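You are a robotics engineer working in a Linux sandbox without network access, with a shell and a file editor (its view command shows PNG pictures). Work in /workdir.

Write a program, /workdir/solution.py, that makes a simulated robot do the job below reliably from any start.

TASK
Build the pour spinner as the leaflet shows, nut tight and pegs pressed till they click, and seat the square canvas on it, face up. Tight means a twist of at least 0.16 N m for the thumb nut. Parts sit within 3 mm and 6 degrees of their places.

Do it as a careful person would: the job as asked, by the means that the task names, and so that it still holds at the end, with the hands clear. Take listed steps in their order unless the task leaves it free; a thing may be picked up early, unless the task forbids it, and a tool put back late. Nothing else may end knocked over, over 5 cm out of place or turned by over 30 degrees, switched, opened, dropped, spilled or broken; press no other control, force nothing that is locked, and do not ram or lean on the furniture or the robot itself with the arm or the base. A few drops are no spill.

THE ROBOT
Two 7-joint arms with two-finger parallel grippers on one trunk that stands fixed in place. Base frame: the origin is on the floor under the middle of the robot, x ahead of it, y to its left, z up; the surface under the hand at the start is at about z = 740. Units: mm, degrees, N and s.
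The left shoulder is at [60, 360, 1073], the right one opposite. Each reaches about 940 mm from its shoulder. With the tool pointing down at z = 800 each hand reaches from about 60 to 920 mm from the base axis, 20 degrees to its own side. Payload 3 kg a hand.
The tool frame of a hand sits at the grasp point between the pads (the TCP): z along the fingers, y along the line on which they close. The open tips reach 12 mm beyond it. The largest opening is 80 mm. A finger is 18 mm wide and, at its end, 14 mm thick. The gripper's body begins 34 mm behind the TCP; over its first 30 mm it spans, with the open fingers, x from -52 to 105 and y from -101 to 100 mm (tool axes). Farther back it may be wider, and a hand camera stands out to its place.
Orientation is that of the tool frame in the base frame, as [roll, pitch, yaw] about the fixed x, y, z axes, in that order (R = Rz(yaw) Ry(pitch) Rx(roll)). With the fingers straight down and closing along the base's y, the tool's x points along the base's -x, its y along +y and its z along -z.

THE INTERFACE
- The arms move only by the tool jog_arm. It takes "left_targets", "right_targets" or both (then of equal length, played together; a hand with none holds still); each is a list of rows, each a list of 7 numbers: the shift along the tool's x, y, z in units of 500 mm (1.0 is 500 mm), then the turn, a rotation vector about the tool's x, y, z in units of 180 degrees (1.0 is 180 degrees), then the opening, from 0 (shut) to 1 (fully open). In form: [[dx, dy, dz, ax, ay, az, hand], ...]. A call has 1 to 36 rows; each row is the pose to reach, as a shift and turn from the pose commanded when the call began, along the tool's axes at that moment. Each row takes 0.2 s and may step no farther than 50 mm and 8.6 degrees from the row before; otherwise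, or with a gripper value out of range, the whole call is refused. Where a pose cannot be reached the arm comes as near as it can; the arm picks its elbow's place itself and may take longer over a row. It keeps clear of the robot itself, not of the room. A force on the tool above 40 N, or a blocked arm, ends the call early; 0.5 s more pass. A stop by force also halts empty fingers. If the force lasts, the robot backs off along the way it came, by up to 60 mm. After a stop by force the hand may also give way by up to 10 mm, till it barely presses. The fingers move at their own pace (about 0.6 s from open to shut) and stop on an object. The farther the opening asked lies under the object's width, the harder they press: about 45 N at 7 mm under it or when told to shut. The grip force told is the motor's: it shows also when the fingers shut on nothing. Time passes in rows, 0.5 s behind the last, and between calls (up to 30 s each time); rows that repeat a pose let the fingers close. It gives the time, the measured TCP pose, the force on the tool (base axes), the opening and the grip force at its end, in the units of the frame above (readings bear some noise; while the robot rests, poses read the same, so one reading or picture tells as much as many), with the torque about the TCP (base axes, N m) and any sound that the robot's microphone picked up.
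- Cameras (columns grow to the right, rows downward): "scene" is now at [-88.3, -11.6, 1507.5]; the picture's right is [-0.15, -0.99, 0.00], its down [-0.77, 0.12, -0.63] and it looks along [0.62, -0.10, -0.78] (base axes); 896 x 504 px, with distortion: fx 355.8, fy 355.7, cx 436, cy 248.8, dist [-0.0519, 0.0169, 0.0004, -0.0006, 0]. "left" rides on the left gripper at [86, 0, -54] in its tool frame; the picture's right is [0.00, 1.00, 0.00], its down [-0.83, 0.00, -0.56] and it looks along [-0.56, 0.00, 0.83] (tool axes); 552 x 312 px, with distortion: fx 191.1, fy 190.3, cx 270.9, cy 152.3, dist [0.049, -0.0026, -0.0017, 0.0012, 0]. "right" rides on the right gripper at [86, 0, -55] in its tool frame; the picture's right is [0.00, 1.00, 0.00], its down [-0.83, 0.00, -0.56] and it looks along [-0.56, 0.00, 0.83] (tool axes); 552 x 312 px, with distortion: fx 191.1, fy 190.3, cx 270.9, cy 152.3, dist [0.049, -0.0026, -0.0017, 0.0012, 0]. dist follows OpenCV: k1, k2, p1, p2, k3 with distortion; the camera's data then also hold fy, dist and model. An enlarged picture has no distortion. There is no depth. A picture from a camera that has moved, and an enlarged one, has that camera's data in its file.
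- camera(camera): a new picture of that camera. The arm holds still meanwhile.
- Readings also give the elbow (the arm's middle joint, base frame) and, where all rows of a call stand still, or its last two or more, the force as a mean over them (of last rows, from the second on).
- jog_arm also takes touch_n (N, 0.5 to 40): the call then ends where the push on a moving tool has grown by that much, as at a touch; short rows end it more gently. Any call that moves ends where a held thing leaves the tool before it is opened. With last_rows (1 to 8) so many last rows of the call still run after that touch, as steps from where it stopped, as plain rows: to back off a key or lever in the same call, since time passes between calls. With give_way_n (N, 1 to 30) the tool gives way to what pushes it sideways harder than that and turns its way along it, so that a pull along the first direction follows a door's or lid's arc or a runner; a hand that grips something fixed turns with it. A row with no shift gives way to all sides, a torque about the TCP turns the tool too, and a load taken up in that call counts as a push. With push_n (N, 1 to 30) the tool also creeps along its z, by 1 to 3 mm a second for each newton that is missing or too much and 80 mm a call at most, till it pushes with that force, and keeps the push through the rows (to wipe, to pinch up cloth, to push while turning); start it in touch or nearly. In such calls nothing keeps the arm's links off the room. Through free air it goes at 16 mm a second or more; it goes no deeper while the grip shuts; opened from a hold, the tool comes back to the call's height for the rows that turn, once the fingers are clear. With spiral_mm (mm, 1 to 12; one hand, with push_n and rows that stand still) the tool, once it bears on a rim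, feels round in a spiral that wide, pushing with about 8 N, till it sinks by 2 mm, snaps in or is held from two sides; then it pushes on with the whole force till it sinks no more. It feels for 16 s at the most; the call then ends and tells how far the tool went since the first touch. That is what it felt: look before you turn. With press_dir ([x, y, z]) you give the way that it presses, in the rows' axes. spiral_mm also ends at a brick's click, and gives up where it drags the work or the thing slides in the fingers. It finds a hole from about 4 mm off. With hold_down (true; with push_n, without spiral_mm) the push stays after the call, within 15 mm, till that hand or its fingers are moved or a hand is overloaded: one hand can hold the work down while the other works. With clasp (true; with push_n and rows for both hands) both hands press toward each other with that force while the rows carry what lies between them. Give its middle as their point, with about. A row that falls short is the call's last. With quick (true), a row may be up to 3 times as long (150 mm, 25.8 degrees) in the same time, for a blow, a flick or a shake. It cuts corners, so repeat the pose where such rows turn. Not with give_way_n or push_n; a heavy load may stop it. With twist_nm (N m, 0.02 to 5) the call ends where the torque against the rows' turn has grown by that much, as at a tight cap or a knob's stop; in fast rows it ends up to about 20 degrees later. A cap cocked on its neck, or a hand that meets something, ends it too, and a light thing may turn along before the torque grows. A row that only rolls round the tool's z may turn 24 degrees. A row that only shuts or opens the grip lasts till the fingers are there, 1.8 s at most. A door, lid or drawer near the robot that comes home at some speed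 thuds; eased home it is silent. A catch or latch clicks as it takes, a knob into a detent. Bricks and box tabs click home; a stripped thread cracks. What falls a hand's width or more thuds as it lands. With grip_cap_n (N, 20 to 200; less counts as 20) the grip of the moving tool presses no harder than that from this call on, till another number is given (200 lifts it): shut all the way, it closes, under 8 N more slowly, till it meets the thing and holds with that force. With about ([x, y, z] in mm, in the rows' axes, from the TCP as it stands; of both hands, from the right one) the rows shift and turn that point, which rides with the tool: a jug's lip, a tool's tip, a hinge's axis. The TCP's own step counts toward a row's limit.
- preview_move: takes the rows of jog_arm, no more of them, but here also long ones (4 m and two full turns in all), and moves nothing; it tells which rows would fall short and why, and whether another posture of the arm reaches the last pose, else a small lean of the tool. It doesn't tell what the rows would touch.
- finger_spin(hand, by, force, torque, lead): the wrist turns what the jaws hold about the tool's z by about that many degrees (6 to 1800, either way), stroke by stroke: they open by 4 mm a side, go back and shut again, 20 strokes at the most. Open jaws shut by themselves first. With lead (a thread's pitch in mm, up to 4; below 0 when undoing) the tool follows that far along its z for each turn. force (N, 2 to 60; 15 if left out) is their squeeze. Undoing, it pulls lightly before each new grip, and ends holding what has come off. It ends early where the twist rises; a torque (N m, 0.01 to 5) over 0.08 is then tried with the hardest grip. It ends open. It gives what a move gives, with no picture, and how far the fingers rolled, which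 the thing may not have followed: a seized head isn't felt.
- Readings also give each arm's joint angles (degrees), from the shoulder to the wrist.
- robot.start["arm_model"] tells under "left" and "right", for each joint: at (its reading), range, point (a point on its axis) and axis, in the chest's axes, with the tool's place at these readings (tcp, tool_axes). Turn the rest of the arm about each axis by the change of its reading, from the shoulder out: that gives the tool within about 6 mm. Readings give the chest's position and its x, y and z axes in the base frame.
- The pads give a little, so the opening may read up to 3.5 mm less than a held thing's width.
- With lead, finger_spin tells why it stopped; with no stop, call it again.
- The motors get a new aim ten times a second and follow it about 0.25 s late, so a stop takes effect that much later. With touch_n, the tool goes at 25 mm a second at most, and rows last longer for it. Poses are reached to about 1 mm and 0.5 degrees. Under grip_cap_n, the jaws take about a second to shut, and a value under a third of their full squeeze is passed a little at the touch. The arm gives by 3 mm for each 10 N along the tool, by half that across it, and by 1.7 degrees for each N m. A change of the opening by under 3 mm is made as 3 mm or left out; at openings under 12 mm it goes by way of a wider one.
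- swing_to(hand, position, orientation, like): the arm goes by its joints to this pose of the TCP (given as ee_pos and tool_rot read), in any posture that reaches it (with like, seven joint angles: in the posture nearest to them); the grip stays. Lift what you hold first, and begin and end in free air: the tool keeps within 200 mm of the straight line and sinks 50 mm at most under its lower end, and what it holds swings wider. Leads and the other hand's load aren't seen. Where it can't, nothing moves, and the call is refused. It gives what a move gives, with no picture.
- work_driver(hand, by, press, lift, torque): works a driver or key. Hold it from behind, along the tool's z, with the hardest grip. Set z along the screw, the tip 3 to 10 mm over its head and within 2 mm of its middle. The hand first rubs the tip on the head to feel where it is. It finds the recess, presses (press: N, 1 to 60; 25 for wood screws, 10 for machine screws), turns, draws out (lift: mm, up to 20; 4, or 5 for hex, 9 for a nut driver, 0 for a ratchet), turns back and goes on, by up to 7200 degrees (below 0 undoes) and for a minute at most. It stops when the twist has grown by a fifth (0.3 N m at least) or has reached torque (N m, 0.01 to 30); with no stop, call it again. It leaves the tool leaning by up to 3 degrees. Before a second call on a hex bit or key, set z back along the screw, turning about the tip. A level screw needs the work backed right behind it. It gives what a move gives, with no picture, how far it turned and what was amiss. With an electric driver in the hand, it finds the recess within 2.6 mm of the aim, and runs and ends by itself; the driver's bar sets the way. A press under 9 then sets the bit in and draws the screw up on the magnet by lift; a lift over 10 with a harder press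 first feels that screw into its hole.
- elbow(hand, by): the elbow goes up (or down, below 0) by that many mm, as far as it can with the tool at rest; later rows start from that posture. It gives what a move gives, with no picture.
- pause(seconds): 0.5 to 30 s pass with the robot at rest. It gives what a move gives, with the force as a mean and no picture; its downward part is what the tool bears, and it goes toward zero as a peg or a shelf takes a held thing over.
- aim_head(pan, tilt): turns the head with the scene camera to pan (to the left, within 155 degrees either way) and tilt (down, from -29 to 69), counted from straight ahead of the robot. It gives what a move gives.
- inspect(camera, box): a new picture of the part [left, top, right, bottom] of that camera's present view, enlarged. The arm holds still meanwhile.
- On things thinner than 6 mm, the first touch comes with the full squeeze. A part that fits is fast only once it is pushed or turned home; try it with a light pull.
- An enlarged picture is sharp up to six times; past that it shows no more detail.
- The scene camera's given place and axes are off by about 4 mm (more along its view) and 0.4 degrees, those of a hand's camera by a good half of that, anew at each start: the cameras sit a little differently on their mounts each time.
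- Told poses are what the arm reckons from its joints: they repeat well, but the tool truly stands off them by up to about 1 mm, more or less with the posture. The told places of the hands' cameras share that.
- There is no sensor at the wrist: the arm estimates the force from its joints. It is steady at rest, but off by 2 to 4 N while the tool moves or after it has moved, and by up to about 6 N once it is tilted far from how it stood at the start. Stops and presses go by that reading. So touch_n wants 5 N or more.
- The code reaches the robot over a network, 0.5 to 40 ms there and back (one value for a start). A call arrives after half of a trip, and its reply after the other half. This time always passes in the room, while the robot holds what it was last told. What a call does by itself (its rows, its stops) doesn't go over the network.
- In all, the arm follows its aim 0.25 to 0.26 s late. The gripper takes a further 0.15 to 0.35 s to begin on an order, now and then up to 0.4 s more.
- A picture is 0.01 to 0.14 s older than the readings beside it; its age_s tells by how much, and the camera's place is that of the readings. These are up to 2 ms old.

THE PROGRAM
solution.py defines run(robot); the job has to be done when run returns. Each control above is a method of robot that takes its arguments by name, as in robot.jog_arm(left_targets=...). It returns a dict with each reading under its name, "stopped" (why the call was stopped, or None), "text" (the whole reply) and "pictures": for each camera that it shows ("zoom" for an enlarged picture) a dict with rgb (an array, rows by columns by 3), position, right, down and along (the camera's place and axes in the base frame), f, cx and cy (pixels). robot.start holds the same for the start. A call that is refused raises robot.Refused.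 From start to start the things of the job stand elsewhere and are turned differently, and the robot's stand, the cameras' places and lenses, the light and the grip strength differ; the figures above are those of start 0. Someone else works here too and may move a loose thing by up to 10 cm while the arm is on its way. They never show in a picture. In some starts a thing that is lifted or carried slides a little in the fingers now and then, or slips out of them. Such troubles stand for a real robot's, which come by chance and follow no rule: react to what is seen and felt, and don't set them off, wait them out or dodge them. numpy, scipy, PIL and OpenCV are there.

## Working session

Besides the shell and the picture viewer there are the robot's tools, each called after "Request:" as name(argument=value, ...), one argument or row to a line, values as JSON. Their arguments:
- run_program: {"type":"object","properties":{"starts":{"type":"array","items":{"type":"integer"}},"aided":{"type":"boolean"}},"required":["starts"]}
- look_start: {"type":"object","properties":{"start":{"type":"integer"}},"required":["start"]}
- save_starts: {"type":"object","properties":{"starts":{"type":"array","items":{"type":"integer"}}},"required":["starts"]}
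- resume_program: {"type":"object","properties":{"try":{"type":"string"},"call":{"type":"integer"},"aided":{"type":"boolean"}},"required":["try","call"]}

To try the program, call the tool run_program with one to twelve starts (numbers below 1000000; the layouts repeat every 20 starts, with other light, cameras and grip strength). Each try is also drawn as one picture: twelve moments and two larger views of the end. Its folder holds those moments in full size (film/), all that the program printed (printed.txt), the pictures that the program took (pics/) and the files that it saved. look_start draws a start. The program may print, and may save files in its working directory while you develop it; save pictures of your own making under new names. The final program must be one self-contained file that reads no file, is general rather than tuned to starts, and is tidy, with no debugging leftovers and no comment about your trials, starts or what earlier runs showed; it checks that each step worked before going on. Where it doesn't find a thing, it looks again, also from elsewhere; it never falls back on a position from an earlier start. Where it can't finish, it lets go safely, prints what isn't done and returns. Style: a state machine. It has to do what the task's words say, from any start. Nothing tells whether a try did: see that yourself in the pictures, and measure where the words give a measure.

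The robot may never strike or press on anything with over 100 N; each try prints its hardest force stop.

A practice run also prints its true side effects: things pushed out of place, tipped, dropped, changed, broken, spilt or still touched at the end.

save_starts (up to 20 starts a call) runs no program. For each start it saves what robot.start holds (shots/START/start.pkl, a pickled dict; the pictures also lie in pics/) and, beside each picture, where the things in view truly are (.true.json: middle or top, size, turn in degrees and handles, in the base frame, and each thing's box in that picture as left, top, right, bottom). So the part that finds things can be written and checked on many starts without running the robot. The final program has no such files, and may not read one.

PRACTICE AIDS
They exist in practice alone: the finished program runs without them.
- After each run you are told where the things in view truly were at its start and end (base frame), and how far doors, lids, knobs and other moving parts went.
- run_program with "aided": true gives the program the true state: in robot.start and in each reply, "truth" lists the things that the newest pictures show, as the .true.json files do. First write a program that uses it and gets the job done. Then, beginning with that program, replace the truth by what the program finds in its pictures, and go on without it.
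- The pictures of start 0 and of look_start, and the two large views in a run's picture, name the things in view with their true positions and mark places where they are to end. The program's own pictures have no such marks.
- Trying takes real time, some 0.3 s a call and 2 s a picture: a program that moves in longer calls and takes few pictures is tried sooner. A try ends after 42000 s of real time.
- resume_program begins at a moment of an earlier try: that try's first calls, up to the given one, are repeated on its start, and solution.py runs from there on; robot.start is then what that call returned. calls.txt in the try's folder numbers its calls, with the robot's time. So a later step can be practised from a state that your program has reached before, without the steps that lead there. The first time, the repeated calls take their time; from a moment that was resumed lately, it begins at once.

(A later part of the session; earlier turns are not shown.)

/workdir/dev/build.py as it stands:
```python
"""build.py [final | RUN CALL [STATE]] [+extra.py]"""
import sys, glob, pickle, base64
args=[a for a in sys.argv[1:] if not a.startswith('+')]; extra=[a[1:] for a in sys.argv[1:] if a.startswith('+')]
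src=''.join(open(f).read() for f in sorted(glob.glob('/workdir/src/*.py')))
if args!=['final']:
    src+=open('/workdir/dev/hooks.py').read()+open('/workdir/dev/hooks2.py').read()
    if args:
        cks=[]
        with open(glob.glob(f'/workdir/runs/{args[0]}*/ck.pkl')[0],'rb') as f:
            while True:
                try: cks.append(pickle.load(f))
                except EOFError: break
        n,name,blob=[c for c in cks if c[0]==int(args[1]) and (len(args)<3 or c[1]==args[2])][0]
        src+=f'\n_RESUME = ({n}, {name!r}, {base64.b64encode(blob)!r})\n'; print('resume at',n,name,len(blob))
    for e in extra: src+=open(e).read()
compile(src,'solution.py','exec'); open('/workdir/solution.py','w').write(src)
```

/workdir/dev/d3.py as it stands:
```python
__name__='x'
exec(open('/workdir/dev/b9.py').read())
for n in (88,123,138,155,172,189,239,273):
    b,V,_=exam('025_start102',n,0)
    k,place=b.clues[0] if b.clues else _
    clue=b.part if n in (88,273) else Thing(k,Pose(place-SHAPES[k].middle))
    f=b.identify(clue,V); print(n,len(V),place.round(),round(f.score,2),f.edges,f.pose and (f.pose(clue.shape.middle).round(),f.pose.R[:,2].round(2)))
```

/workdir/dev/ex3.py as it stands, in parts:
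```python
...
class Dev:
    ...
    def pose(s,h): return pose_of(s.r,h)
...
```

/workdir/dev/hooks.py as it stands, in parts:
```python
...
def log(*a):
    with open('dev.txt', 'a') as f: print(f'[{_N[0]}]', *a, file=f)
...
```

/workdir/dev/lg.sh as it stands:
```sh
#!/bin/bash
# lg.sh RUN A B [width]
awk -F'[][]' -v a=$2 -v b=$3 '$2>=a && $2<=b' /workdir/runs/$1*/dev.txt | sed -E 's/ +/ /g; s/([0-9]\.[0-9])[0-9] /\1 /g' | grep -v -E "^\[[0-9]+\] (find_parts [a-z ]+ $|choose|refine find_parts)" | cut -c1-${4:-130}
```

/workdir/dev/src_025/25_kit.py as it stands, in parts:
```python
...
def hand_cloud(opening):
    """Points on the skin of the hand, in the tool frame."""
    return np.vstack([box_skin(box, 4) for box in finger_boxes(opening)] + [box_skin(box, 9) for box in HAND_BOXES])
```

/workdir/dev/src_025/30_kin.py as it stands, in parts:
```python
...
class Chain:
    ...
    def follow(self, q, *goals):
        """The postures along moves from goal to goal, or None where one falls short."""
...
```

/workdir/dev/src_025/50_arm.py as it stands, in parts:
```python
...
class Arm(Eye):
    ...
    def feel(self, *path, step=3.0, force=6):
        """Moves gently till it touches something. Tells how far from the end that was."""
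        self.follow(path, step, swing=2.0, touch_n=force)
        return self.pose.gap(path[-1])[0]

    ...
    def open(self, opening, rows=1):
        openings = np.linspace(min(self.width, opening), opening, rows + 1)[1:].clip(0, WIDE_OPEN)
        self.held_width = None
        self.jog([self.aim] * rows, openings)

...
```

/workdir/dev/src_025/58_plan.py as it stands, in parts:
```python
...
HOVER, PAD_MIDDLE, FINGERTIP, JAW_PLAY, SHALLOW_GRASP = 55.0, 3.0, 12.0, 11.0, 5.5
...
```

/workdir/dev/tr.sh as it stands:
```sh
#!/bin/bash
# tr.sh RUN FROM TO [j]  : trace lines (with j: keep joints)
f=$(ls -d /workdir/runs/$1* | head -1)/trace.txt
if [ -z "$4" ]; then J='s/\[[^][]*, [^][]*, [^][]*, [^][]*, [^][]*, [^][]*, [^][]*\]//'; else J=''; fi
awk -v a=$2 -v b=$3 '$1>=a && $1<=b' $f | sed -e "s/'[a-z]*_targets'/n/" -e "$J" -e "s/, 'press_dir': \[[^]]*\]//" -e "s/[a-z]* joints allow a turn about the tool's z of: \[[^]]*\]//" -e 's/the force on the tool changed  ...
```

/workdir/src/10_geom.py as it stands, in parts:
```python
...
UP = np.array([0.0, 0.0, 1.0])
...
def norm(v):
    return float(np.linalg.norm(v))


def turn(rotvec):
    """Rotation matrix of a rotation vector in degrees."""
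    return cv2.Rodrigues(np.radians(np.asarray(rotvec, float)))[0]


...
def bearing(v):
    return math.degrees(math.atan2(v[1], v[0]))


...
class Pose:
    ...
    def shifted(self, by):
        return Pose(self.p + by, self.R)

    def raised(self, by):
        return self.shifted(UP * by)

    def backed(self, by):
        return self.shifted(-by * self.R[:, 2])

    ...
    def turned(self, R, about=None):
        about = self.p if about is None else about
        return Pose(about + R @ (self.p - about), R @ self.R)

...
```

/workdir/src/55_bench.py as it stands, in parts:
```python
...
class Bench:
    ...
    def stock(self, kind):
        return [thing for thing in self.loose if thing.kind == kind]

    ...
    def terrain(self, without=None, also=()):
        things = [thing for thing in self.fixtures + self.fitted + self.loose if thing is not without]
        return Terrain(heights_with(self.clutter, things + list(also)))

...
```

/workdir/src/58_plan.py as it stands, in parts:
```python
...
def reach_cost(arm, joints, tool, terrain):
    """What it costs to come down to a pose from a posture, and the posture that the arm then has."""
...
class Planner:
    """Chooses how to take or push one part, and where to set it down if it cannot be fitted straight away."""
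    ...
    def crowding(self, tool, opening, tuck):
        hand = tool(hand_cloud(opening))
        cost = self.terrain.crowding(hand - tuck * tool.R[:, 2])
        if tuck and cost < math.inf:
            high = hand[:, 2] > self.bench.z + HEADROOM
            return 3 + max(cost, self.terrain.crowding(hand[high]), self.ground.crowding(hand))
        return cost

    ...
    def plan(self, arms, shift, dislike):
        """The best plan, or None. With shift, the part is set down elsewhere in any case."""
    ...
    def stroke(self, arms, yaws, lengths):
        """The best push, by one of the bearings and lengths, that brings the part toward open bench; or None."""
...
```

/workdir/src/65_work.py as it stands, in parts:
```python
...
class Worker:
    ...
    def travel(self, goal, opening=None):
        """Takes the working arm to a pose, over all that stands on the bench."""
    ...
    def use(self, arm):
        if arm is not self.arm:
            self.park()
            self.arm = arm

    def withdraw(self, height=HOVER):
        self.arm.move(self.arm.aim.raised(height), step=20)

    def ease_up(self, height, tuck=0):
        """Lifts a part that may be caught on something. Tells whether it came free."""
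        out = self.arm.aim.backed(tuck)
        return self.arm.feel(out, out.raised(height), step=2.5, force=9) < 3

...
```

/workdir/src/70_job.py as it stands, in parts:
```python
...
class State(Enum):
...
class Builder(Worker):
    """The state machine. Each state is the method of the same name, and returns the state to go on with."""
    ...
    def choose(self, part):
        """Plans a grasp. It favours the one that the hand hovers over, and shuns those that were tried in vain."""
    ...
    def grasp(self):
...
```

```bash
cd /workdir && sed -i 's/    k,place=b.clues\[0\]/    [v.cover.add(shape_of(b.bench.loose),Pose(),edges=False) for v in V]\n    k,place=b.clues[0]/' dev/d3.py; python3 dev/d3.py; dev/tr.sh 025_start82 462 476 j | cut -c1-260; dev/lg.sh 025_start82 455 490 | grep -v "refine_any fit"; dev/tr.sh 025_start89 348 357 j | cut -c1-260
```

```text
88 5 [ 569. -187.  754.] 0.96 203 (array([ 569., -187.,  753.]), array([ 0.78, -0.63,  0.  ]))
123 5 [674.  21. 810.] 0.16 1308 (array([674.,  22., 823.]), array([-0.,  0.,  1.]))
138 5 [681. -41. 762.] 0.11 1249 (array([680., -42., 762.]), array([0.02, 0.05, 1.  ]))
155 5 [611.  29. 762.] 0.11 1256 (array([611.,  28., 761.]), array([-0.06,  0.08,  0.99]))
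172 5 [541. -41. 762.] 0.16 1308 (array([542., -41., 763.]), array([-0.01, -0.02,  1.  ]))
189 5 [ 611. -111.  762.] 0.77 410 (array([ 562., -182.,  753.]), array([-0.78,  0.63,  0.  ]))
239 5 [ 611. -111.  762.] 0.91 787 (array([ 569., -187.,  753.]), array([ 0.78, -0.63, -0.  ]))
273 5 [ 532. -203.  754.] 0.92 622 (array([ 534., -202.,  753.]), array([ 0.99,  0.11, -0.  ]))
462 909.2 jog r {n: 19} [660.2,-251.5,856.0] [140.7,-17.5,-89.0] [3.0,-0.8,0.5] 79.7 0.1 [17.1,55.7,-7.6,64.0,-1.0,102.4,-74.2] 
463 910.2 pause r {seconds: 0.5} [660.1,-251.5,855.9] [140.7,-17.4,-88.9] [2.8,-1.1,-0.1] 79.7 0.0 [17.1,55.6,-7.6,64.1,-1.0,102.3,-74.2] 
464 913.3 jog r {n: 13,touch_n: 10} [636.6,-259.1,807.4] [140.6,-17.9,-88.8] [2.8,-0.8,0.7] 79.7 0.0 [18.4,54.7,-8.8,73.8,-0.4,93.9,-74.0] 
465 917.2 jog r {n: 17,touch_n: 12} [630.9,-234.6,883.7] [124.4,-17.6,-88.8] [3.8,-2.3,-0.2] 79.7 0.8 [15.3,66.2,-6.2,44.3,3.8,127.1,-71.5] 
466 924.6 jog r {n: 8} [630.6,-234.9,884.3] [124.2,-17.8,-88.6] [4.0,-3.2,1.0] 16.6 9.3 [15.4,66.7,-6.3,43.3,3.6,127.8,-71.6] | stopped in row 8 (right hand): the held thing left the tool; the commanded pose is now the measured one
467 925.3 jog r {n: 1} [630.2,-235.0,884.7] [123.9,-17.5,-88.5] [4.0,-3.0,1.7] 16.3 30.2 [15.2,67.0,-6.2,42.8,3.7,128.3,-71.7] 
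468 926.4 jog r {n: 7,touch_n: 10} [637.0,-233.5,889.1] [124.0,-17.5,-88.6] [3.7,-0.6,1.1] 16.1 29.8 [14.3,73.5,-5.8,30.1,3.9,134.3,-71.2] right hand out of reach,approached as far as the arm can: row 3 (row 3: the arm is stretched; short by 4.0 mm and 0.0 deg
469 927.3 jog r {n: 2} [637.7,-232.8,919.1] [124.4,-17.8,-88.7] [4.4,-1.2,-0.4] 16.1 30.2 [14.0,73.5,-4.9,25.6,3.1,138.4,-70.7] 
470 928.3 jog r {n: 6} [635.5,-232.9,947.1] [124.4,-17.9,-88.6] [3.7,-1.5,0.2] 16.1 30.0 [13.6,68.6,-2.8,30.4,1.3,138.5,-70.3] right hand out of reach,approached as far as the arm can: row 2 (row 2: the arm is stretched; short by 28.0 mm and 0.0 degrees) | 
471 931.0 jog r {n: 8,touch_n: 9} [633.4,-233.9,966.9] [124.4,-17.8,-88.7] [3.1,-0.6,-0.1] 16.1 29.7 [13.1,71.8,-2.0,21.7,0.7,143.9,-70.1] 
472 931.8 jog r {n: 7} [633.5,-233.9,967.0] [124.5,-17.8,-88.7] [3.2,-0.6,-0.2] 16.1 29.9 [13.1,71.7,-2.0,21.8,0.7,143.9,-70.1] right hand out of reach,approached as far as the arm can: row 1 (row 1: the arm is stretched; short by 10.0 mm and 0.0 degrees) | 
473 934.0 jog r {n: 8,touch_n: 9} [631.8,-234.4,986.2] [124.5,-17.8,-88.6] [3.8,-1.2,-1.4] 16.1 30.0 [13.1,69.1,-1.6,23.8,0.4,144.5,-70.1] 
474 936.2 jog r {n: 8} [630.3,-233.5,905.8] [124.5,-17.8,-88.6] [3.6,-1.5,-0.6] 16.1 29.8 [13.1,64.5,-0.8,44.0,0.0,128.9,-69.7] 
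475 937.2 pause r {seconds: 0.5} [630.3,-233.6,905.8] [124.5,-17.8,-88.6] [3.5,-1.6,-0.6] 16.1 29.9 [13.1,64.4,-0.8,44.0,0.0,128.9,-69.7] 
476 None camera r {camera: right} 
[461] refine identify canvas s=0.2 at [609.8 -41.4 827. ] d=[ 0.1 -1.2 -1.55] r=[-0.2 0.5 0.7]
[461] refine identify canvas s=0.2 at [611. -39.5 829.4] d=[1.3 0.5 0.81] r=[-0.2 0. 0.2]
[461] refine identify canvas s=0.2 at [611.1 -40.5 829.4] d=[ 1.4 -0.3 0.88] r=[-0.2 0.5 -2.6]
[461] refine identify canvas s=0.2 at [609.6 -39.8 829.4] d=[-0.0 0.2 0.84] r=[-0.1 1.1 -0.3]
[461] refine identify canvas s=0.2 at [610.7 -40.4 826.5] d=[ 1.0 -0.2 -2.07] r=[ 0.2 -0.5 0.1]
[461] refine identify canvas s=0.1 at [609.8 -40.3 829. ] d=[ 0.1 -0.1 0.43] r=[ 0.5 -0.2 -3.1]
[461] refine identify canvas s=0.2 at [610.7 -39.1 829.1] d=[1.0 1.0 0.57] r=[-0.3 -0.3 -0. ]
[461] refine identify canvas s=0.1 at [608.8 -40.4 827.2] d=[-0.8 -0.2 -1.34] r=[ 0. -0.2 1.2]
[461] refine identify canvas s=0.1 at [609.4 -40.5 828.1] d=[-0.2 -0.3 -0.41] r=[-1.1 -1. -1.1]
[461] refine identify canvas s=0.2 at [609.8 -41.4 827. ] d=[ 0.1 -1.2 -1.55] r=[-0.2 0.5 0.7]
[461] refine identify canvas s=0.2 at [611. -39.5 829.4] d=[1.3 0.5 0.81] r=[-0.2 0. 0.2]
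[461] refine identify canvas s=0.2 at [611.1 -40.5 829.4] d=[ 1.4 -0.3 0.88] r=[-0.2 0.5 -2.6]
[461] refine identify canvas s=0.2 at [609.6 -39.8 829.4] d=[-0.0 0.2 0.84] r=[-0.1 1.1 -0.3]
[461] refine identify canvas s=0.2 at [610.7 -40.4 826.5] d=[ 1.0 -0.2 -2.07] r=[ 0.2 -0.5 0.1]
[461] refine identify canvas s=0.1 at [609.8 -40.3 829. ] d=[ 0.1 -0.1 0.43] r=[ 0.5 -0.2 -3.1]
[461] refine identify canvas s=0.2 at [610.7 -39.1 829.1] d=[1.0 1.0 0.57] r=[-0.3 -0.3 -0. ]
[461] refine identify canvas s=0.1 at [608.8 -40.4 827.2] d=[-0.8 -0.2 -1.34] r=[ 0. -0.2 1.2]
[461] refine identify canvas s=0.1 at [609.4 -40.5 828.1] d=[-0.2 -0.3 -0.41] r=[-1.1 -1. -1.1]
[461] clumps [[586.0, -212.0, 786.0], [624.0, -144.0, 850.0]]
[461] clumps [[586.0, -212.0, 786.0], [624.0, -144.0, 850.0]]
[461] refine_any measure_cross s=0.7 [609.8 -39.3 740.76] rv[-0. 0. 0.1]
[461] refine_any measure_cross s=0.7 [609.8 -39.2 740.59] rv[-0. 0. 0.1]
[461] cpu 54.6
[461] == next_step canvas 
[461] == take_canvas canvas 
[461] plan_scoop slant 0.8 cost 25.4 yaw -179 along 62.0 [ 660. -252. 826.] dip 47.3 [ 636. -259. 807.] dip 47.3 [ 630. -234. 884.
[469] == set_down canvas 
[469] plan_scoop None
[470] TROUBLE the right arm did not get through: out of reach
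[470] == recover canvas 
[471] == set_down canvas 
[471] plan_scoop None
[472] TROUBLE the right arm did not get through: out of reach
[472] TROUBLE the right arm did not get through: out of reach
[472] == recover canvas 
[473] == set_down canvas 
[473] plan_scoop None
[477] refine_any lay_canvas canvas s=0.3 [ 565.0 -191. 834.5 ] rv[ 49.2 -25.1 -161.4]
[483] == review canvas 
[483] == search canvas 
348 700.8 jog r {n: 11} [618.6,-230.4,901.5] [99.8,1.4,-174.6] [1.4,-23.2,15.4] 29.2 6.6 [-1.8,35.6,-5.8,110.7,76.7,91.0,-59.0] 
349 703.3 jog r {n: 2} [619.5,-230.5,902.4] [99.4,1.4,-174.7] [0.2,-2.0,0.6] 60.2 0.5 [-2.1,35.7,-5.6,110.6,76.8,91.3,-59.0] 
350 704.6 jog r {n: 1} [619.8,-232.6,902.7] [99.4,1.4,-174.7] [0.5,-5.5,2.2] 0.0 30.1 [-2.3,35.7,-5.7,110.4,76.7,91.5,-59.0] 
351 706.5 jog r {n: 1} [619.9,-232.9,902.4] [99.4,1.4,-174.6] [-0.2,-1.8,0.4] 79.9 0.1 [-2.3,35.8,-5.7,110.4,76.6,91.5,-59.0] 
352 707.6 pause r {seconds: 0.5} [619.9,-232.9,902.4] [99.4,1.4,-174.6] [-0.3,-1.8,0.3] 79.9 0.0 [-2.3,35.8,-5.7,110.4,76.6,91.5,-59.0] 
353 709.7 jog r {n: 8,touch_n: 12} [618.4,-253.3,901.4] [100.4,1.1,-174.1] [-1.0,-2.3,-0.4] 79.9 0.1 [-3.5,36.0,-6.6,109.6,74.3,92.6,-58.7] 
354 710.4 jog r {n: 1} [618.5,-253.1,901.9] [100.4,1.1,-174.1] [-0.4,-2.2,-0.5] 79.9 0.1 [-3.5,35.9,-6.6,109.6,74.4,92.6,-58.7] 
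355 711.1 jog r {n: 1} [618.5,-253.1,901.9] [100.4,1.1,-174.1] [-0.3,-2.2,-0.4] 79.9 0.1 [-3.5,35.9,-6.6,109.6,74.4,92.6,-58.7] 
356 712.2 pause r {seconds: 0.5} [618.5,-253.1,901.9] [100.4,1.1,-174.1] [-0.3,-2.2,-0.4] 79.9 0.0 [-3.5,35.9,-6.6,109.6,74.4,92.6,-58.7] 
357 714.1 jog r {n: 7,touch_n: 12} [621.5,-287.2,907.9] [100.4,1.1,-174.1] [-1.3,-1.5,0.8] 79.9 0.1 [-6.1,36.5,-7.8,107.6,72.0,95.5,-58.2] 
```

```bash
cd /workdir && cat > dev/under.py <<'EOF'

_SHOW, _ABORT = 3, 14
def _before(b, state):
    rng = np.random.default_rng(int(np.asarray(b.robot.start['pictures']['scene']['rgb']).sum()))
    trigger, done = rng.choice([2, 5]), []
    next0 = Builder.next_step
    def sabotage():
        B = b.bench
        b.part = part = min(B.stock('peg'), key=lambda p: (b.choose(p) or (1e9,))[0])
        st = State.APPROACH
        while st in (State.APPROACH, State.GRASP): st = getattr(b, st.name.lower())()
        if st is not State.SET_DOWN: return st
        done.append(1); arm = b.arm; T = B.terrain(part)
        for _ in range(500):
            side = rng.choice([-1, 1, 1]) * np.sign(B.rest.pose.R[1, 1])
            spot = B.rest.pose((rng.uniform(-85, 85), side * rng.uniform(108, 125), 0))
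            tool = b.plan.grasp.turned(turn(UP * rng.uniform(0, 360)))
            tool = tool.shifted((spot - (tool @ b.grip)(part.shape.middle)) * (1, 1, 0))
            if T.crowding(tool(hand_cloud(36))) < 10 and reach_cost(arm, arm.joints, tool, T)[0] < 3 and norm(spot - B.base.pose.p) > 125: break
        else: return st
        b.travel(tool.raised(40)); arm.feel(tool); part.pose = arm.pose @ b.grip; arm.open(34, rows=3); b.withdraw()
        for length in range(60, 8, -4):
            s = Planner(B, part, b.fitter).stroke(b.arms, [bearing(-side * B.rest.pose.R[:, 1]) + d for d in (0, 25, -25)], [length])
            if s: break
        if s:
            b.use(s.arm); e = s.start.backed(s.tuck); b.travel(e.raised(30), 0); b.arm.feel(e, s.start); b.arm.follow([s.end], 12); b.ease_up(HOVER, s.tuck)
        log('SABOTAGED')
        return State.SEARCH
    def next_step(self):
        if self.step == trigger and not done and self.bench.stock('peg'): return sabotage()
        return next0(self)
    Builder.next_step = next_step
    return state
EOF
python3 dev/build.py +dev/under.py
```

```text
(no output)
```

Request:
run_program(
  starts=[102,104,105,106,107,108,109,120,121,122,123,124],
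  aided=true,
)

```text
start 102: the program ran to its end; ended at 1402 s after 705 calls; force stops 0; side effects: none; picture: runs/026_start102/film.png
truly, at the start (base frame, mm): thrust ring middle [456.0, 34.0, 746.0], turned 75.0 degrees; slotted hub middle [367.0, -168.0, 754.0], turned -87.0 degrees; blue spinner arm middle [606.0, 94.0, 753.0], turned 3.0 degrees; orange spinner arm middle [719.0, 148.0, 753.0], turned 0.0 degrees; square canvas middle [592.0, -260.0, 783.0], turned -87.0 degrees; thumb nut middle [587.0, 218.0, 747.0], turned 114.0 degrees; canvas peg middle [437.0, 129.0, 752.0], turned 66.0 degrees; canvas peg middle [495.0, 174.0, 752.0], turned 74.0 degrees; canvas peg middle [401.0, 26.0, 752.0], turned -34.0 degrees; canvas peg middle [501.0, -120.0, 752.0], turned 132.0 degrees; long whisk middle [635.0, 283.0, 841.0], turned -90.0 degrees; red-tipped battery middle [635.0, 335.0, 771.0], turned -90.0 degrees; whisk holder middle [635.0, 330.0, 814.0], turned -90.0 degrees; red-tipped battery middle [635.0, 380.0, 771.0], turned -90.0 degrees; canvas rest middle [592.0, -260.0, 757.0], turned -87.0 degrees; green mixing beaker middle [510.0, 370.0, 779.0], turned -90.0 degrees
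truly, at the end (base frame, mm): slotted hub middle [610.0, -39.0, 790.0], turned -48.0 degrees; blue spinner arm middle [610.0, -39.0, 805.0], turned 133.0 degrees; orange spinner arm middle [610.0, -40.0, 805.0], turned -137.0 degrees; square canvas middle [610.0, -40.0, 837.0], turned 179.0 degrees; thumb nut middle [610.0, -40.0, 817.0], turned 176.0 degrees; canvas peg middle [550.0, 24.0, 823.0], turned 116.0 degrees; canvas peg middle [671.0, -103.0, 823.0], turned -61.0 degrees; canvas peg middle [546.0, -100.0, 823.0], turned 38.0 degrees; green mixing beaker middle [510.0, 370.0, 779.0], turned -90.0 degrees; mixer stand base middle [595.0, 525.0, 764.0], turned -90.0 degrees; mixer arm middle [485.0, 684.0, 750.0], turned -90.0 degrees; long whisk middle [635.0, 283.0, 841.0], turned -90.0 degrees; battery cap middle [510.0, 285.0, 752.0], turned -90.0 degrees; red-tipped battery middle [635.0, 380.0, 771.0], turned -90.0 degrees; red-tipped battery middle [635.0, 335.0, 771.0], turned -90.0 degrees; whisk holder middle [635.0, 330.0, 814.0], turned -90.0 degrees
[605] take_canvas canvas: the fingers did not close on the part
steps done 10 cpu 217

start 104: the program ran to its end; ended at 1012 s after 468 calls; force stops 0; side effects: none; picture: runs/026_start104/film.png
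truly, at the start (base frame, mm): thrust ring middle [442.0, 115.0, 746.0], turned 33.0 degrees; slotted hub middle [359.0, -206.0, 754.0], turned -105.0 degrees; blue spinner arm middle [632.0, 27.0, 753.0], turned -5.0 degrees; orange spinner arm middle [622.0, 101.0, 753.0], turned -2.0 degrees; square canvas middle [686.0, -299.0, 783.0], turned -95.0 degrees; thumb nut middle [716.0, 155.0, 747.0], turned 29.0 degrees; canvas peg middle [539.0, -130.0, 752.0], turned -29.0 degrees; canvas peg middle [413.0, -64.0, 752.0], turned -69.0 degrees; canvas peg middle [555.0, -220.0, 752.0], turned 72.0 degrees; canvas peg middle [521.0, -50.0, 752.0], turned -16.0 degrees; long whisk middle [685.0, 233.0, 841.0], turned -90.0 degrees; canvas rest middle [686.0, -299.0, 757.0], turned -95.0 degrees; whisk holder middle [685.0, 280.0, 814.0], turned -90.0 degrees; red-tipped battery middle [685.0, 285.0, 771.0], turned -90.0 degrees; battery cap middle [560.0, 235.0, 752.0], turned -90.0 degrees; red-tipped battery middle [685.0, 330.0, 771.0], turned -90.0 degrees
truly, at the end (base frame, mm): thrust ring middle [660.0, -90.0, 770.0], turned 64.0 degrees; slotted hub middle [660.0, -89.0, 790.0], turned -45.0 degrees; blue spinner arm middle [660.0, -89.0, 805.0], turned 134.0 degrees; orange spinner arm middle [660.0, -89.0, 805.0], turned 45.0 degrees; square canvas middle [661.0, -89.0, 837.0], turned -90.0 degrees; thumb nut middle [660.0, -90.0, 817.0], turned 104.0 degrees; canvas peg middle [722.0, -27.0, 823.0], turned -170.0 degrees; canvas peg middle [721.0, -152.0, 823.0], turned -169.0 degrees; canvas peg middle [599.0, -27.0, 823.0], turned 128.0 degrees; canvas peg middle [598.0, -151.0, 823.0], turned -135.0 degrees; mixer arm middle [535.0, 634.0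, 750.0], turned -90.0 degrees; green mixing beaker middle [560.0, 320.0, 779.0], turned -90.0 degrees; mixer stand base middle [645.0, 474.0, 764.0], turned -90.0 degrees; battery cap middle [560.0, 235.0, 752.0], turned -90.0 degrees
steps done 10 cpu 141

start 105: the program ran to its end; ended at 2251 s after 1274 calls; force stops 0; side effects: none; picture: runs/026_start105/film.png
truly, at the start (base frame, mm): thrust ring middle [513.0, 107.0, 746.0], turned -169.0 degrees; slotted hub middle [436.0, -265.0, 754.0], turned -165.0 degrees; blue spinner arm middle [686.0, 3.0, 753.0], turned -3.0 degrees; orange spinner arm middle [740.0, 90.0, 753.0], turned 2.0 degrees; square canvas middle [712.0, -378.0, 783.0], turned -120.0 degrees; thumb nut middle [594.0, 78.0, 747.0], turned 9.0 degrees; canvas peg middle [498.0, -124.0, 752.0], turned 50.0 degrees; canvas peg middle [522.0, -208.0, 752.0], turned 88.0 degrees; canvas peg middle [490.0, -54.0, 752.0], turned 15.0 degrees; canvas peg middle [551.0, -81.0, 752.0], turned -4.0 degrees; long whisk middle [735.0, 183.0, 841.0], turned -90.0 degrees; battery cap middle [610.0, 185.0, 752.0], turned -90.0 degrees; green mixing beaker middle [610.0, 270.0, 779.0], turned -90.0 degrees; red-tipped battery middle [735.0, 235.0, 771.0], turned -90.0 degrees; whisk holder middle [735.0, 230.0, 814.0], turned -90.0 degrees; red-tipped battery middle [735.0, 280.0, 771.0], turned -90.0 degrees
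truly, at the end (base frame, mm): thrust ring middle [711.0, -140.0, 770.0], turned -122.0 degrees; slotted hub middle [711.0, -140.0, 790.0], turned 134.0 degrees; blue spinner arm middle [710.0, -140.0, 805.0], turned 135.0 degrees; orange spinner arm middle [710.0, -140.0, 805.0], turned -135.0 degrees; square canvas middle [712.0, -378.0, 783.0], turned -120.0 degrees; thumb nut middle [710.0, -140.0, 817.0], turned 100.0 degrees; canvas peg middle [772.0, -79.0, 823.0], turned 31.0 degrees; canvas peg middle [744.0, -490.0, 752.0], turned 4.0 degrees; canvas peg middle [648.0, -78.0, 823.0], turned -34.0 degrees; canvas peg middle [648.0, -202.0, 823.0], turned 143.0 degrees; mixer arm middle [585.0, 584.0, 750.0], turned -90.0 degrees; green mixing beaker middle [610.0, 270.0, 779.0], turned -90.0 degrees
Not fitted: peg, canvas. Last trouble: a peg is not to be found.
steps done 8 cpu 192

start 106: the program ran to its end; ended at 1566 s after 825 calls; force stops 0; side effects: none; picture: runs/026_start106/film.png
truly, at the start (base frame, mm): thrust ring middle [491.0, 193.0, 746.0], turned 173.0 degrees; slotted hub middle [478.0, -109.0, 754.0], turned 28.0 degrees; blue spinner arm middle [621.0, 106.0, 753.0], turned 6.0 degrees; orange spinner arm middle [344.0, -21.0, 753.0], turned 64.0 degrees; square canvas middle [590.0, -284.0, 783.0], turned -89.0 degrees; thumb nut middle [737.0, -23.0, 747.0], turned 27.0 degrees; canvas peg middle [448.0, 104.0, 752.0], turned 17.0 degrees; canvas peg middle [605.0, 180.0, 752.0], turned -99.0 degrees; canvas peg middle [602.0, 57.0, 752.0], turned 180.0 degrees; canvas peg middle [453.0, -312.0, 752.0], turned 132.0 degrees; long whisk middle [635.0, 283.0, 841.0], turned -90.0 degrees; spinner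 base middle [610.0, -40.0, 780.0], turned -90.0 degrees; green mixing beaker middle [510.0, 370.0, 779.0], turned -90.0 degrees; canvas rest middle [590.0, -284.0, 757.0], turned -89.0 degrees; battery cap middle [510.0, 285.0, 752.0], turned -90.0 degrees; red-tipped battery middle [635.0, 335.0, 771.0], turned -90.0 degrees
truly, at the end (base frame, mm): slotted hub middle [610.0, -40.0, 790.0], turned -47.0 degrees; blue spinner arm middle [610.0, -40.0, 805.0], turned -46.0 degrees; orange spinner arm middle [610.0, -40.0, 805.0], turned 43.0 degrees; square canvas middle [610.0, -40.0, 837.0], turned 179.0 degrees; thumb nut middle [610.0, -40.0, 817.0], turned 152.0 degrees; canvas peg middle [671.0, -102.0, 823.0], turned 60.0 degrees; canvas peg middle [548.0, 23.0, 823.0], turned 175.0 degrees; canvas peg middle [674.0, 21.0, 823.0], turned 15.0 degrees; canvas peg middle [546.0, -100.0, 823.0], turned 13.0 degrees; green mixing beaker middle [510.0, 370.0, 779.0], turned -90.0 degrees; mixer stand base middle [595.0, 524.0, 764.0], turned -90.0 degrees; mixer arm middle [485.0, 684.0, 750.0], turned -90.0 degrees; long whisk middle [635.0, 283.0, 841.0], turned -90.0 degrees; battery cap middle [510.0, 285.0, 752.0], turned -90.0 degrees; red-tipped battery middle [635.0, 380.0, 771.0], turned -90.0 degrees; red-tipped battery middle [635.0, 335.0, 771.0], turned -90.0 degrees
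[96] grasp blue arm: the part slipped out of the fingers
[372] grasp peg: the part slipped out of the fingers
steps done 10 cpu 263

start 107: the program ran to its end; ended at 1903 s after 1108 calls; force stops 0; side effects: none; picture: runs/026_start107/film.png
truly, at the start (base frame, mm): thrust ring middle [393.0, -126.0, 746.0], turned 87.0 degrees; slotted hub middle [426.0, 4.0, 754.0], turned 142.0 degrees; blue spinner arm middle [628.0, 9.0, 753.0], turned -4.0 degrees; orange spinner arm middle [684.0, 97.0, 753.0], turned 6.0 degrees; square canvas middle [625.0, -398.0, 783.0], turned -74.0 degrees; thumb nut middle [667.0, -254.0, 747.0], turned 140.0 degrees; canvas peg middle [452.0, -199.0, 752.0], turned 43.0 degrees; canvas peg middle [336.0, 41.0, 752.0], turned 83.0 degrees; canvas peg middle [530.0, -288.0, 752.0], turned 151.0 degrees; canvas peg middle [386.0, -210.0, 752.0], turned -160.0 degrees; long whisk middle [635.0, 183.0, 841.0], turned -90.0 degrees; spinner base middle [610.0, -140.0, 780.0], turned -90.0 degrees; whisk holder middle [635.0, 230.0, 814.0], turned -90.0 degrees; red-tipped battery middle [635.0, 235.0, 771.0], turned -90.0 degrees; battery cap middle [510.0, 185.0, 752.0], turned -90.0 degrees; spinner leaflet middle [877.0, -165.0, 873.0], turned -91.0 degrees
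truly, at the end (base frame, mm): slotted hub middle [611.0, -140.0, 790.0], turned 135.0 degrees; blue spinner arm middle [611.0, -140.0, 805.0], turned -45.0 degrees; orange spinner arm middle [611.0, -140.0, 805.0], turned 45.0 degrees; square canvas middle [625.0, -398.0, 783.0], turned -74.0 degrees; thumb nut middle [610.0, -140.0, 817.0], turned -134.0 degrees; canvas peg middle [549.0, -202.0, 823.0], turned 50.0 degrees; canvas peg middle [673.0, -78.0, 823.0], turned 27.0 degrees; canvas peg middle [549.0, -78.0, 823.0], turned 128.0 degrees; mixer arm middle [485.0, 584.0, 750.0], turned -90.0 degrees; mixer stand base middle [595.0, 425.0, 764.0], turned -90.0 degrees; green mixing beaker middle [510.0, 270.0, 779.0], turned -90.0 degrees; canvas rest middle [625.0, -398.0, 757.0], turned -74.0 degrees; red-tipped battery middle [635.0, 280.0, 771.0], turned -90.0 degrees
Not fitted: peg, canvas. Last trouble: a peg is not to be found.
steps done 8 cpu 119

start 108: the program ran to its end; ended at 1083 s after 538 calls; force stops 1, the hardest at 43 N; side effects: none; picture: runs/026_start108/film.png
truly, at the start (base frame, mm): thrust ring middle [728.0, -16.0, 746.0], turned 30.0 degrees; slotted hub middle [368.0, -46.0, 754.0], turned -113.0 degrees; blue spinner arm middle [617.0, 84.0, 753.0], turned -4.0 degrees; orange spinner arm middle [421.0, 117.0, 753.0], turned 110.0 degrees; square canvas middle [602.0, -269.0, 783.0], turned -112.0 degrees; thumb nut middle [586.0, 219.0, 747.0], turned -123.0 degrees; canvas peg middle [435.0, -103.0, 752.0], turned -89.0 degrees; canvas peg middle [665.0, 139.0, 752.0], turned -74.0 degrees; canvas peg middle [708.0, -108.0, 752.0], turned -90.0 degrees; canvas peg middle [487.0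, -81.0, 752.0], turned -35.0 degrees; long whisk middle [635.0, 283.0, 841.0], turned -90.0 degrees; canvas rest middle [602.0, -269.0, 757.0], turned -112.0 degrees; whisk holder middle [635.0, 330.0, 814.0], turned -90.0 degrees; red-tipped battery middle [635.0, 335.0, 771.0], turned -90.0 degrees; spinner leaflet middle [877.0, -20.0, 873.0], turned -89.0 degrees; spinner base middle [610.0, -40.0, 780.0], turned -90.0 degrees
truly, at the end (base frame, mm): slotted hub middle [610.0, -39.0, 790.0], turned -135.0 degrees; blue spinner arm middle [610.0, -40.0, 805.0], turned 135.0 degrees; orange spinner arm middle [610.0, -40.0, 805.0], turned 45.0 degrees; square canvas middle [609.0, -40.0, 837.0], turned -90.0 degrees; thumb nut middle [610.0, -40.0, 817.0], turned -62.0 degrees; canvas peg middle [672.0, 22.0, 823.0], turned -168.0 degrees; canvas peg middle [548.0, -102.0, 823.0], turned 41.0 degrees; canvas peg middle [549.0, 22.0, 823.0], turned 135.0 degrees; canvas peg middle [672.0, -103.0, 823.0], turned -179.0 degrees; green mixing beaker middle [510.0, 370.0, 779.0], turned -90.0 degrees; mixer stand base middle [595.0, 524.0, 764.0], turned -90.0 degrees; mixer arm middle [485.0, 684.0, 750.0], turned -90.0 degrees; long whisk middle [635.0, 283.0, 841.0], turned -90.0 degrees; battery cap middle [510.0, 285.0, 752.0], turned -90.0 degrees; red-tipped battery middle [635.0, 380.0, 771.0], turned -90.0 degrees; red-tipped battery middle [635.0, 335.0, 771.0], turned -90.0 degrees
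[156] offer blue arm: the part slipped out of the fingers
steps done 10 cpu 152

start 109: the program ran to its end; ended at 825 s after 412 calls; force stops 0; side effects: none; picture: runs/026_start109/film.png
truly, at the start (base frame, mm): thrust ring middle [485.0, -205.0, 746.0], turned -84.0 degrees; slotted hub middle [486.0, 1.0, 754.0], turned -72.0 degrees; blue spinner arm middle [570.0, 98.0, 753.0], turned 3.0 degrees; orange spinner arm middle [629.0, 197.0, 753.0], turned -1.0 degrees; square canvas middle [624.0, -311.0, 783.0], turned -70.0 degrees; thumb nut middle [406.0, 107.0, 747.0], turned -178.0 degrees; canvas peg middle [364.0, 52.0, 752.0], turned -39.0 degrees; canvas peg middle [382.0, 162.0, 752.0], turned 150.0 degrees; canvas peg middle [549.0, -160.0, 752.0], turned -76.0 degrees; canvas peg middle [488.0, -93.0, 752.0], turned -72.0 degrees; long whisk middle [635.0, 283.0, 841.0], turned -90.0 degrees; canvas rest middle [624.0, -311.0, 757.0], turned -70.0 degrees; battery cap middle [510.0, 285.0, 752.0], turned -90.0 degrees; whisk holder middle [635.0, 330.0, 814.0], turned -90.0 degrees; red-tipped battery middle [635.0, 335.0, 771.0], turned -90.0 degrees; green mixing beaker middle [510.0, 370.0, 779.0], turned -90.0 degrees
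truly, at the end (base frame, mm): thrust ring middle [610.0, -40.0, 770.0], turned -25.0 degrees; slotted hub middle [610.0, -40.0, 790.0], turned -45.0 degrees; blue spinner arm middle [610.0, -41.0, 805.0], turned 135.0 degrees; orange spinner arm middle [609.0, -41.0, 805.0], turned -135.0 degrees; square canvas middle [610.0, -41.0, 837.0], turned -90.0 degrees; thumb nut middle [610.0, -40.0, 817.0], turned -119.0 degrees; canvas peg middle [548.0, 20.0, 823.0], turned -39.0 degrees; canvas peg middle [548.0, -103.0, 823.0], turned 134.0 degrees; canvas peg middle [671.0, 21.0, 823.0], turned -169.0 degrees; canvas peg middle [672.0, -103.0, 823.0], turned 87.0 degrees; green mixing beaker middle [510.0, 370.0, 779.0], turned -90.0 degrees; mixer stand base middle [595.0, 524.0, 764.0], turned -90.0 degrees; mixer arm middle [485.0, 684.0, 750.0], turned -90.0 degrees; long whisk middle [635.0, 283.0, 841.0], turned -90.0 degrees; battery cap middle [510.0, 285.0, 752.0], turned -90.0 degrees; red-tipped battery middle [635.0, 380.0, 771.0], turned -90.0 degrees
[123] offer orange arm: the part slipped out of the fingers
[270] grasp peg: the part slipped out of the fingers
steps done 10 cpu 85

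start 120: the program ran to its end; ended at 1831 s after 1038 calls; force stops 0; side effects: none; picture: runs/026_start120/film.png
truly, at the start (base frame, mm): thrust ring middle [392.0, 100.0, 746.0], turned 77.0 degrees; slotted hub middle [373.0, -226.0, 754.0], turned 141.0 degrees; blue spinner arm middle [567.0, 65.0, 753.0], turned -1.0 degrees; orange spinner arm middle [630.0, 115.0, 753.0], turned 3.0 degrees; square canvas middle [630.0, -332.0, 783.0], turned -93.0 degrees; thumb nut middle [488.0, -221.0, 747.0], turned -94.0 degrees; canvas peg middle [662.0, 168.0, 752.0], turned 112.0 degrees; canvas peg middle [356.0, -45.0, 752.0], turned 66.0 degrees; canvas peg middle [722.0, -133.0, 752.0], turned -120.0 degrees; canvas peg middle [461.0, -343.0, 752.0], turned 35.0 degrees; long whisk middle [635.0, 233.0, 841.0], turned -90.0 degrees; canvas rest middle [630.0, -332.0, 757.0], turned -93.0 degrees; green mixing beaker middle [510.0, 320.0, 779.0], turned -90.0 degrees; red-tipped battery middle [635.0, 285.0, 771.0], turned -90.0 degrees; battery cap middle [510.0, 235.0, 752.0], turned -90.0 degrees; whisk holder middle [635.0, 280.0, 814.0], turned -90.0 degrees
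truly, at the end (base frame, mm): slotted hub middle [610.0, -90.0, 790.0], turned 135.0 degrees; blue spinner arm middle [610.0, -91.0, 805.0], turned 135.0 degrees; orange spinner arm middle [611.0, -90.0, 805.0], turned -135.0 degrees; square canvas middle [628.0, -369.0, 783.0], turned -93.0 degrees; thumb nut middle [610.0, -90.0, 817.0], turned 45.0 degrees; canvas peg middle [673.0, -28.0, 823.0], turned 44.0 degrees; canvas peg middle [549.0, -153.0, 823.0], turned 112.0 degrees; canvas peg middle [558.0, -411.0, 752.0], turned 4.0 degrees; canvas peg middle [548.0, -29.0, 823.0], turned 109.0 degrees; mixer arm middle [485.0, 634.0, 750.0], turned -90.0 degrees; green mixing beaker middle [510.0, 320.0, 779.0], turned -90.0 degrees; mixer stand base middle [595.0, 474.0, 764.0], turned -90.0 degrees; long whisk middle [635.0, 233.0, 841.0], turned -90.0 degrees; red-tipped battery middle [635.0, 330.0, 771.0], turned -90.0 degrees; battery cap middle [510.0, 235.0, 752.0], turned -90.0 degrees; canvas rest middle [630.0, -334.0, 757.0], turned -93.0 degrees
Not fitted: peg, canvas. Last trouble: a peg is not to be found.
steps done 8 cpu 125

start 121: the program ran to its end; ended at 766 s after 379 calls; force stops 0; side effects: none; picture: runs/026_start121/film.png
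truly, at the start (base frame, mm): thrust ring middle [426.0, -182.0, 746.0], turned -27.0 degrees; slotted hub middle [499.0, -421.0, 754.0], turned -130.0 degrees; blue spinner arm middle [608.0, 3.0, 753.0], turned 3.0 degrees; orange spinner arm middle [568.0, 78.0, 753.0], turned 4.0 degrees; square canvas middle [647.0, -412.0, 783.0], turned -89.0 degrees; thumb nut middle [393.0, -326.0, 747.0], turned 157.0 degrees; canvas peg middle [444.0, -33.0, 752.0], turned 119.0 degrees; canvas peg middle [350.0, 16.0, 752.0], turned 69.0 degrees; canvas peg middle [617.0, -282.0, 752.0], turned 164.0 degrees; canvas peg middle [495.0, -263.0, 752.0], turned -26.0 degrees; long whisk middle [635.0, 183.0, 841.0], turned -90.0 degrees; red-tipped battery middle [635.0, 235.0, 771.0], turned -90.0 degrees; whisk holder middle [635.0, 230.0, 814.0], turned -90.0 degrees; red-tipped battery middle [635.0, 280.0, 771.0], turned -90.0 degrees; battery cap middle [510.0, 185.0, 752.0], turned -90.0 degrees; green mixing beaker middle [510.0, 270.0, 779.0], turned -90.0 degrees
truly, at the end (base frame, mm): thrust ring middle [610.0, -139.0, 770.0], turned 18.0 degrees; slotted hub middle [610.0, -139.0, 790.0], turned -45.0 degrees; blue spinner arm middle [610.0, -140.0, 805.0], turned -46.0 degrees; orange spinner arm middle [610.0, -140.0, 805.0], turned -135.0 degrees; square canvas middle [609.0, -139.0, 837.0], turned -91.0 degrees; thumb nut middle [610.0, -140.0, 817.0], turned -122.0 degrees; canvas peg middle [549.0, -77.0, 823.0], turned 149.0 degrees; canvas peg middle [547.0, -201.0, 823.0], turned 30.0 degrees; canvas peg middle [672.0, -78.0, 823.0], turned -117.0 degrees; mixer arm middle [485.0, 584.0, 750.0], turned -90.0 degrees; mixer stand base middle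 [595.0, 425.0, 764.0], turned -90.0 degrees; green mixing beaker middle [510.0, 270.0, 779.0], turned -90.0 degrees; canvas rest middle [647.0, -412.0, 757.0], turned -89.0 degrees; red-tipped battery middle [635.0, 280.0, 771.0], turned -90.0 degrees
steps done 10 cpu 73

start 122: the program ran to its end; ended at 1413 s after 792 calls; force stops 0; side effects: none; picture: runs/026_start122/film.png
truly, at the start (base frame, mm): thrust ring middle [456.0, 34.0, 746.0], turned 75.0 degrees; slotted hub middle [367.0, -168.0, 754.0], turned -87.0 degrees; blue spinner arm middle [606.0, 94.0, 753.0], turned 3.0 degrees; orange spinner arm middle [719.0, 148.0, 753.0], turned 0.0 degrees; square canvas middle [592.0, -260.0, 783.0], turned -87.0 degrees; thumb nut middle [587.0, 217.0, 747.0], turned 114.0 degrees; canvas peg middle [437.0, 129.0, 752.0], turned 66.0 degrees; canvas peg middle [495.0, 174.0, 752.0], turned 74.0 degrees; canvas peg middle [401.0, 26.0, 752.0], turned -34.0 degrees; canvas peg middle [501.0, -120.0, 752.0], turned 132.0 degrees; canvas rest middle [592.0, -260.0, 757.0], turned -87.0 degrees; long whisk middle [635.0, 283.0, 841.0], turned -90.0 degrees; battery cap middle [510.0, 285.0, 752.0], turned -90.0 degrees; spinner base middle [610.0, -40.0, 780.0], turned -90.0 degrees; red-tipped battery middle [635.0, 335.0, 771.0], turned -90.0 degrees; whisk holder middle [635.0, 330.0, 814.0], turned -90.0 degrees
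truly, at the end (base frame, mm): slotted hub middle [611.0, -40.0, 790.0], turned -135.0 degrees; blue spinner arm middle [610.0, -40.0, 805.0], turned 134.0 degrees; orange spinner arm middle [611.0, -40.0, 805.0], turned -135.0 degrees; square canvas middle [594.0, -293.0, 783.0], turned -86.0 degrees; thumb nut middle [610.0, -40.0, 817.0], turned 174.0 degrees; canvas peg middle [549.0, 23.0, 823.0], turned 114.0 degrees; canvas peg middle [670.0, -329.0, 752.0], turned -35.0 degrees; canvas peg middle [673.0, 22.0, 823.0], turned -135.0 degrees; canvas peg middle [548.0, -101.0, 823.0], turned 39.0 degrees; green mixing beaker middle [510.0, 370.0, 779.0], turned -90.0 degrees; mixer stand base middle [595.0, 524.0, 764.0], turned -90.0 degrees; mixer arm middle [485.0, 684.0, 750.0], turned -90.0 degrees; long whisk middle [635.0, 283.0, 841.0], turned -90.0 degrees; battery cap middle [510.0, 285.0, 752.0], turned -90.0 degrees; red-tipped battery middle [635.0, 380.0, 771.0], turned -90.0 degrees; red-tipped battery middle [635.0, 335.0, 771.0], turned -90.0 degrees
Not fitted: peg, canvas. Last trouble: the hand cannot get at a peg.
steps done 8 cpu 101

start 123: the program ran to its end; ended at 1832 s after 1055 calls; force stops 0; side effects: none; picture: runs/026_start123/film.png
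truly, at the start (base frame, mm): thrust ring middle [725.0, -84.0, 746.0], turned -39.0 degrees; slotted hub middle [412.0, -371.0, 754.0], turned 147.0 degrees; blue spinner arm middle [597.0, -10.0, 753.0], turned 11.0 degrees; orange spinner arm middle [701.0, 78.0, 753.0], turned -165.0 degrees; square canvas middle [606.0, -396.0, 783.0], turned -69.0 degrees; thumb nut middle [448.0, -39.0, 747.0], turned -128.0 degrees; canvas peg middle [527.0, 83.0, 752.0], turned 8.0 degrees; canvas peg middle [432.0, 81.0, 752.0], turned -125.0 degrees; canvas peg middle [484.0, -135.0, 752.0], turned 180.0 degrees; canvas peg middle [498.0, -201.0, 752.0], turned -71.0 degrees; long whisk middle [635.0, 183.0, 841.0], turned -90.0 degrees; red-tipped battery middle [635.0, 235.0, 771.0], turned -90.0 degrees; whisk holder middle [635.0, 230.0, 814.0], turned -90.0 degrees; canvas rest middle [606.0, -396.0, 757.0], turned -69.0 degrees; battery cap middle [510.0, 185.0, 752.0], turned -90.0 degrees; red-tipped battery middle [635.0, 280.0, 771.0], turned -90.0 degrees
truly, at the end (base frame, mm): slotted hub middle [611.0, -140.0, 790.0], turned 135.0 degrees; blue spinner arm middle [610.0, -140.0, 805.0], turned 135.0 degrees; orange spinner arm middle [610.0, -141.0, 805.0], turned -135.0 degrees; square canvas middle [619.0, -430.0, 783.0], turned -69.0 degrees; thumb nut middle [610.0, -140.0, 817.0], turned -24.0 degrees; canvas peg middle [548.0, -78.0, 823.0], turned -44.0 degrees; canvas peg middle [548.0, -203.0, 823.0], turned 37.0 degrees; canvas peg middle [672.0, -79.0, 823.0], turned 36.0 degrees; mixer arm middle [485.0, 584.0, 750.0], turned -90.0 degrees; mixer stand base middle [595.0, 424.0, 764.0], turned -90.0 degrees; green mixing beaker middle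 [510.0, 270.0, 779.0], turned -90.0 degrees; canvas rest middle [607.0, -398.0, 757.0], turned -69.0 degrees; red-tipped battery middle [635.0, 280.0, 771.0], turned -90.0 degrees
[38] offer ring: the part slipped out of the fingers
Not fitted: peg, canvas. Last trouble: a peg is not to be found.
steps done 8 cpu 137

start 124: the program ran to its end; ended at 2115 s after 1193 calls; force stops 0; side effects: none; picture: runs/026_start124/film.png
truly, at the start (base frame, mm): thrust ring middle [442.0, 115.0, 746.0], turned 33.0 degrees; slotted hub middle [359.0, -206.0, 754.0], turned -105.0 degrees; blue spinner arm middle [632.0, 27.0, 753.0], turned -5.0 degrees; orange spinner arm middle [622.0, 101.0, 753.0], turned -2.0 degrees; square canvas middle [686.0, -299.0, 783.0], turned -95.0 degrees; thumb nut middle [716.0, 155.0, 747.0], turned 29.0 degrees; canvas peg middle [539.0, -130.0, 752.0], turned -29.0 degrees; canvas peg middle [413.0, -64.0, 752.0], turned -69.0 degrees; canvas peg middle [555.0, -220.0, 752.0], turned 72.0 degrees; canvas peg middle [521.0, -50.0, 752.0], turned -16.0 degrees; long whisk middle [685.0, 233.0, 841.0], turned -90.0 degrees; red-tipped battery middle [685.0, 285.0, 771.0], turned -90.0 degrees; whisk holder middle [685.0, 280.0, 814.0], turned -90.0 degrees; battery cap middle [560.0, 235.0, 752.0], turned -90.0 degrees; red-tipped battery middle [685.0, 330.0, 771.0], turned -90.0 degrees; green mixing beaker middle [560.0, 320.0, 779.0], turned -90.0 degrees
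truly, at the end (base frame, mm): slotted hub middle [661.0, -90.0, 790.0], turned -136.0 degrees; blue spinner arm middle [661.0, -90.0, 805.0], turned 134.0 degrees; orange spinner arm middle [660.0, -90.0, 805.0], turned 45.0 degrees; square canvas middle [689.0, -265.0, 783.0], turned -95.0 degrees; thumb nut middle [660.0, -90.0, 817.0], turned 98.0 degrees; canvas peg middle [723.0, -28.0, 823.0], turned -161.0 degrees; canvas peg middle [754.0, -376.0, 752.0], turned 24.0 degrees; canvas peg middle [600.0, -27.0, 823.0], turned 137.0 degrees; canvas peg middle [598.0, -152.0, 823.0], turned -162.0 degrees; mixer arm middle [535.0, 634.0, 750.0], turned -90.0 degrees; green mixing beaker middle [560.0, 320.0, 779.0], turned -90.0 degrees; mixer stand base middle [645.0, 474.0, 764.0], turned -90.0 degrees; battery cap middle [560.0, 235.0, 752.0], turned -90.0 degrees
[434] grasp peg: the part slipped out of the fingers
Not fitted: peg, canvas. Last trouble: a peg is not to be found.
steps done 8 cpu 154
```

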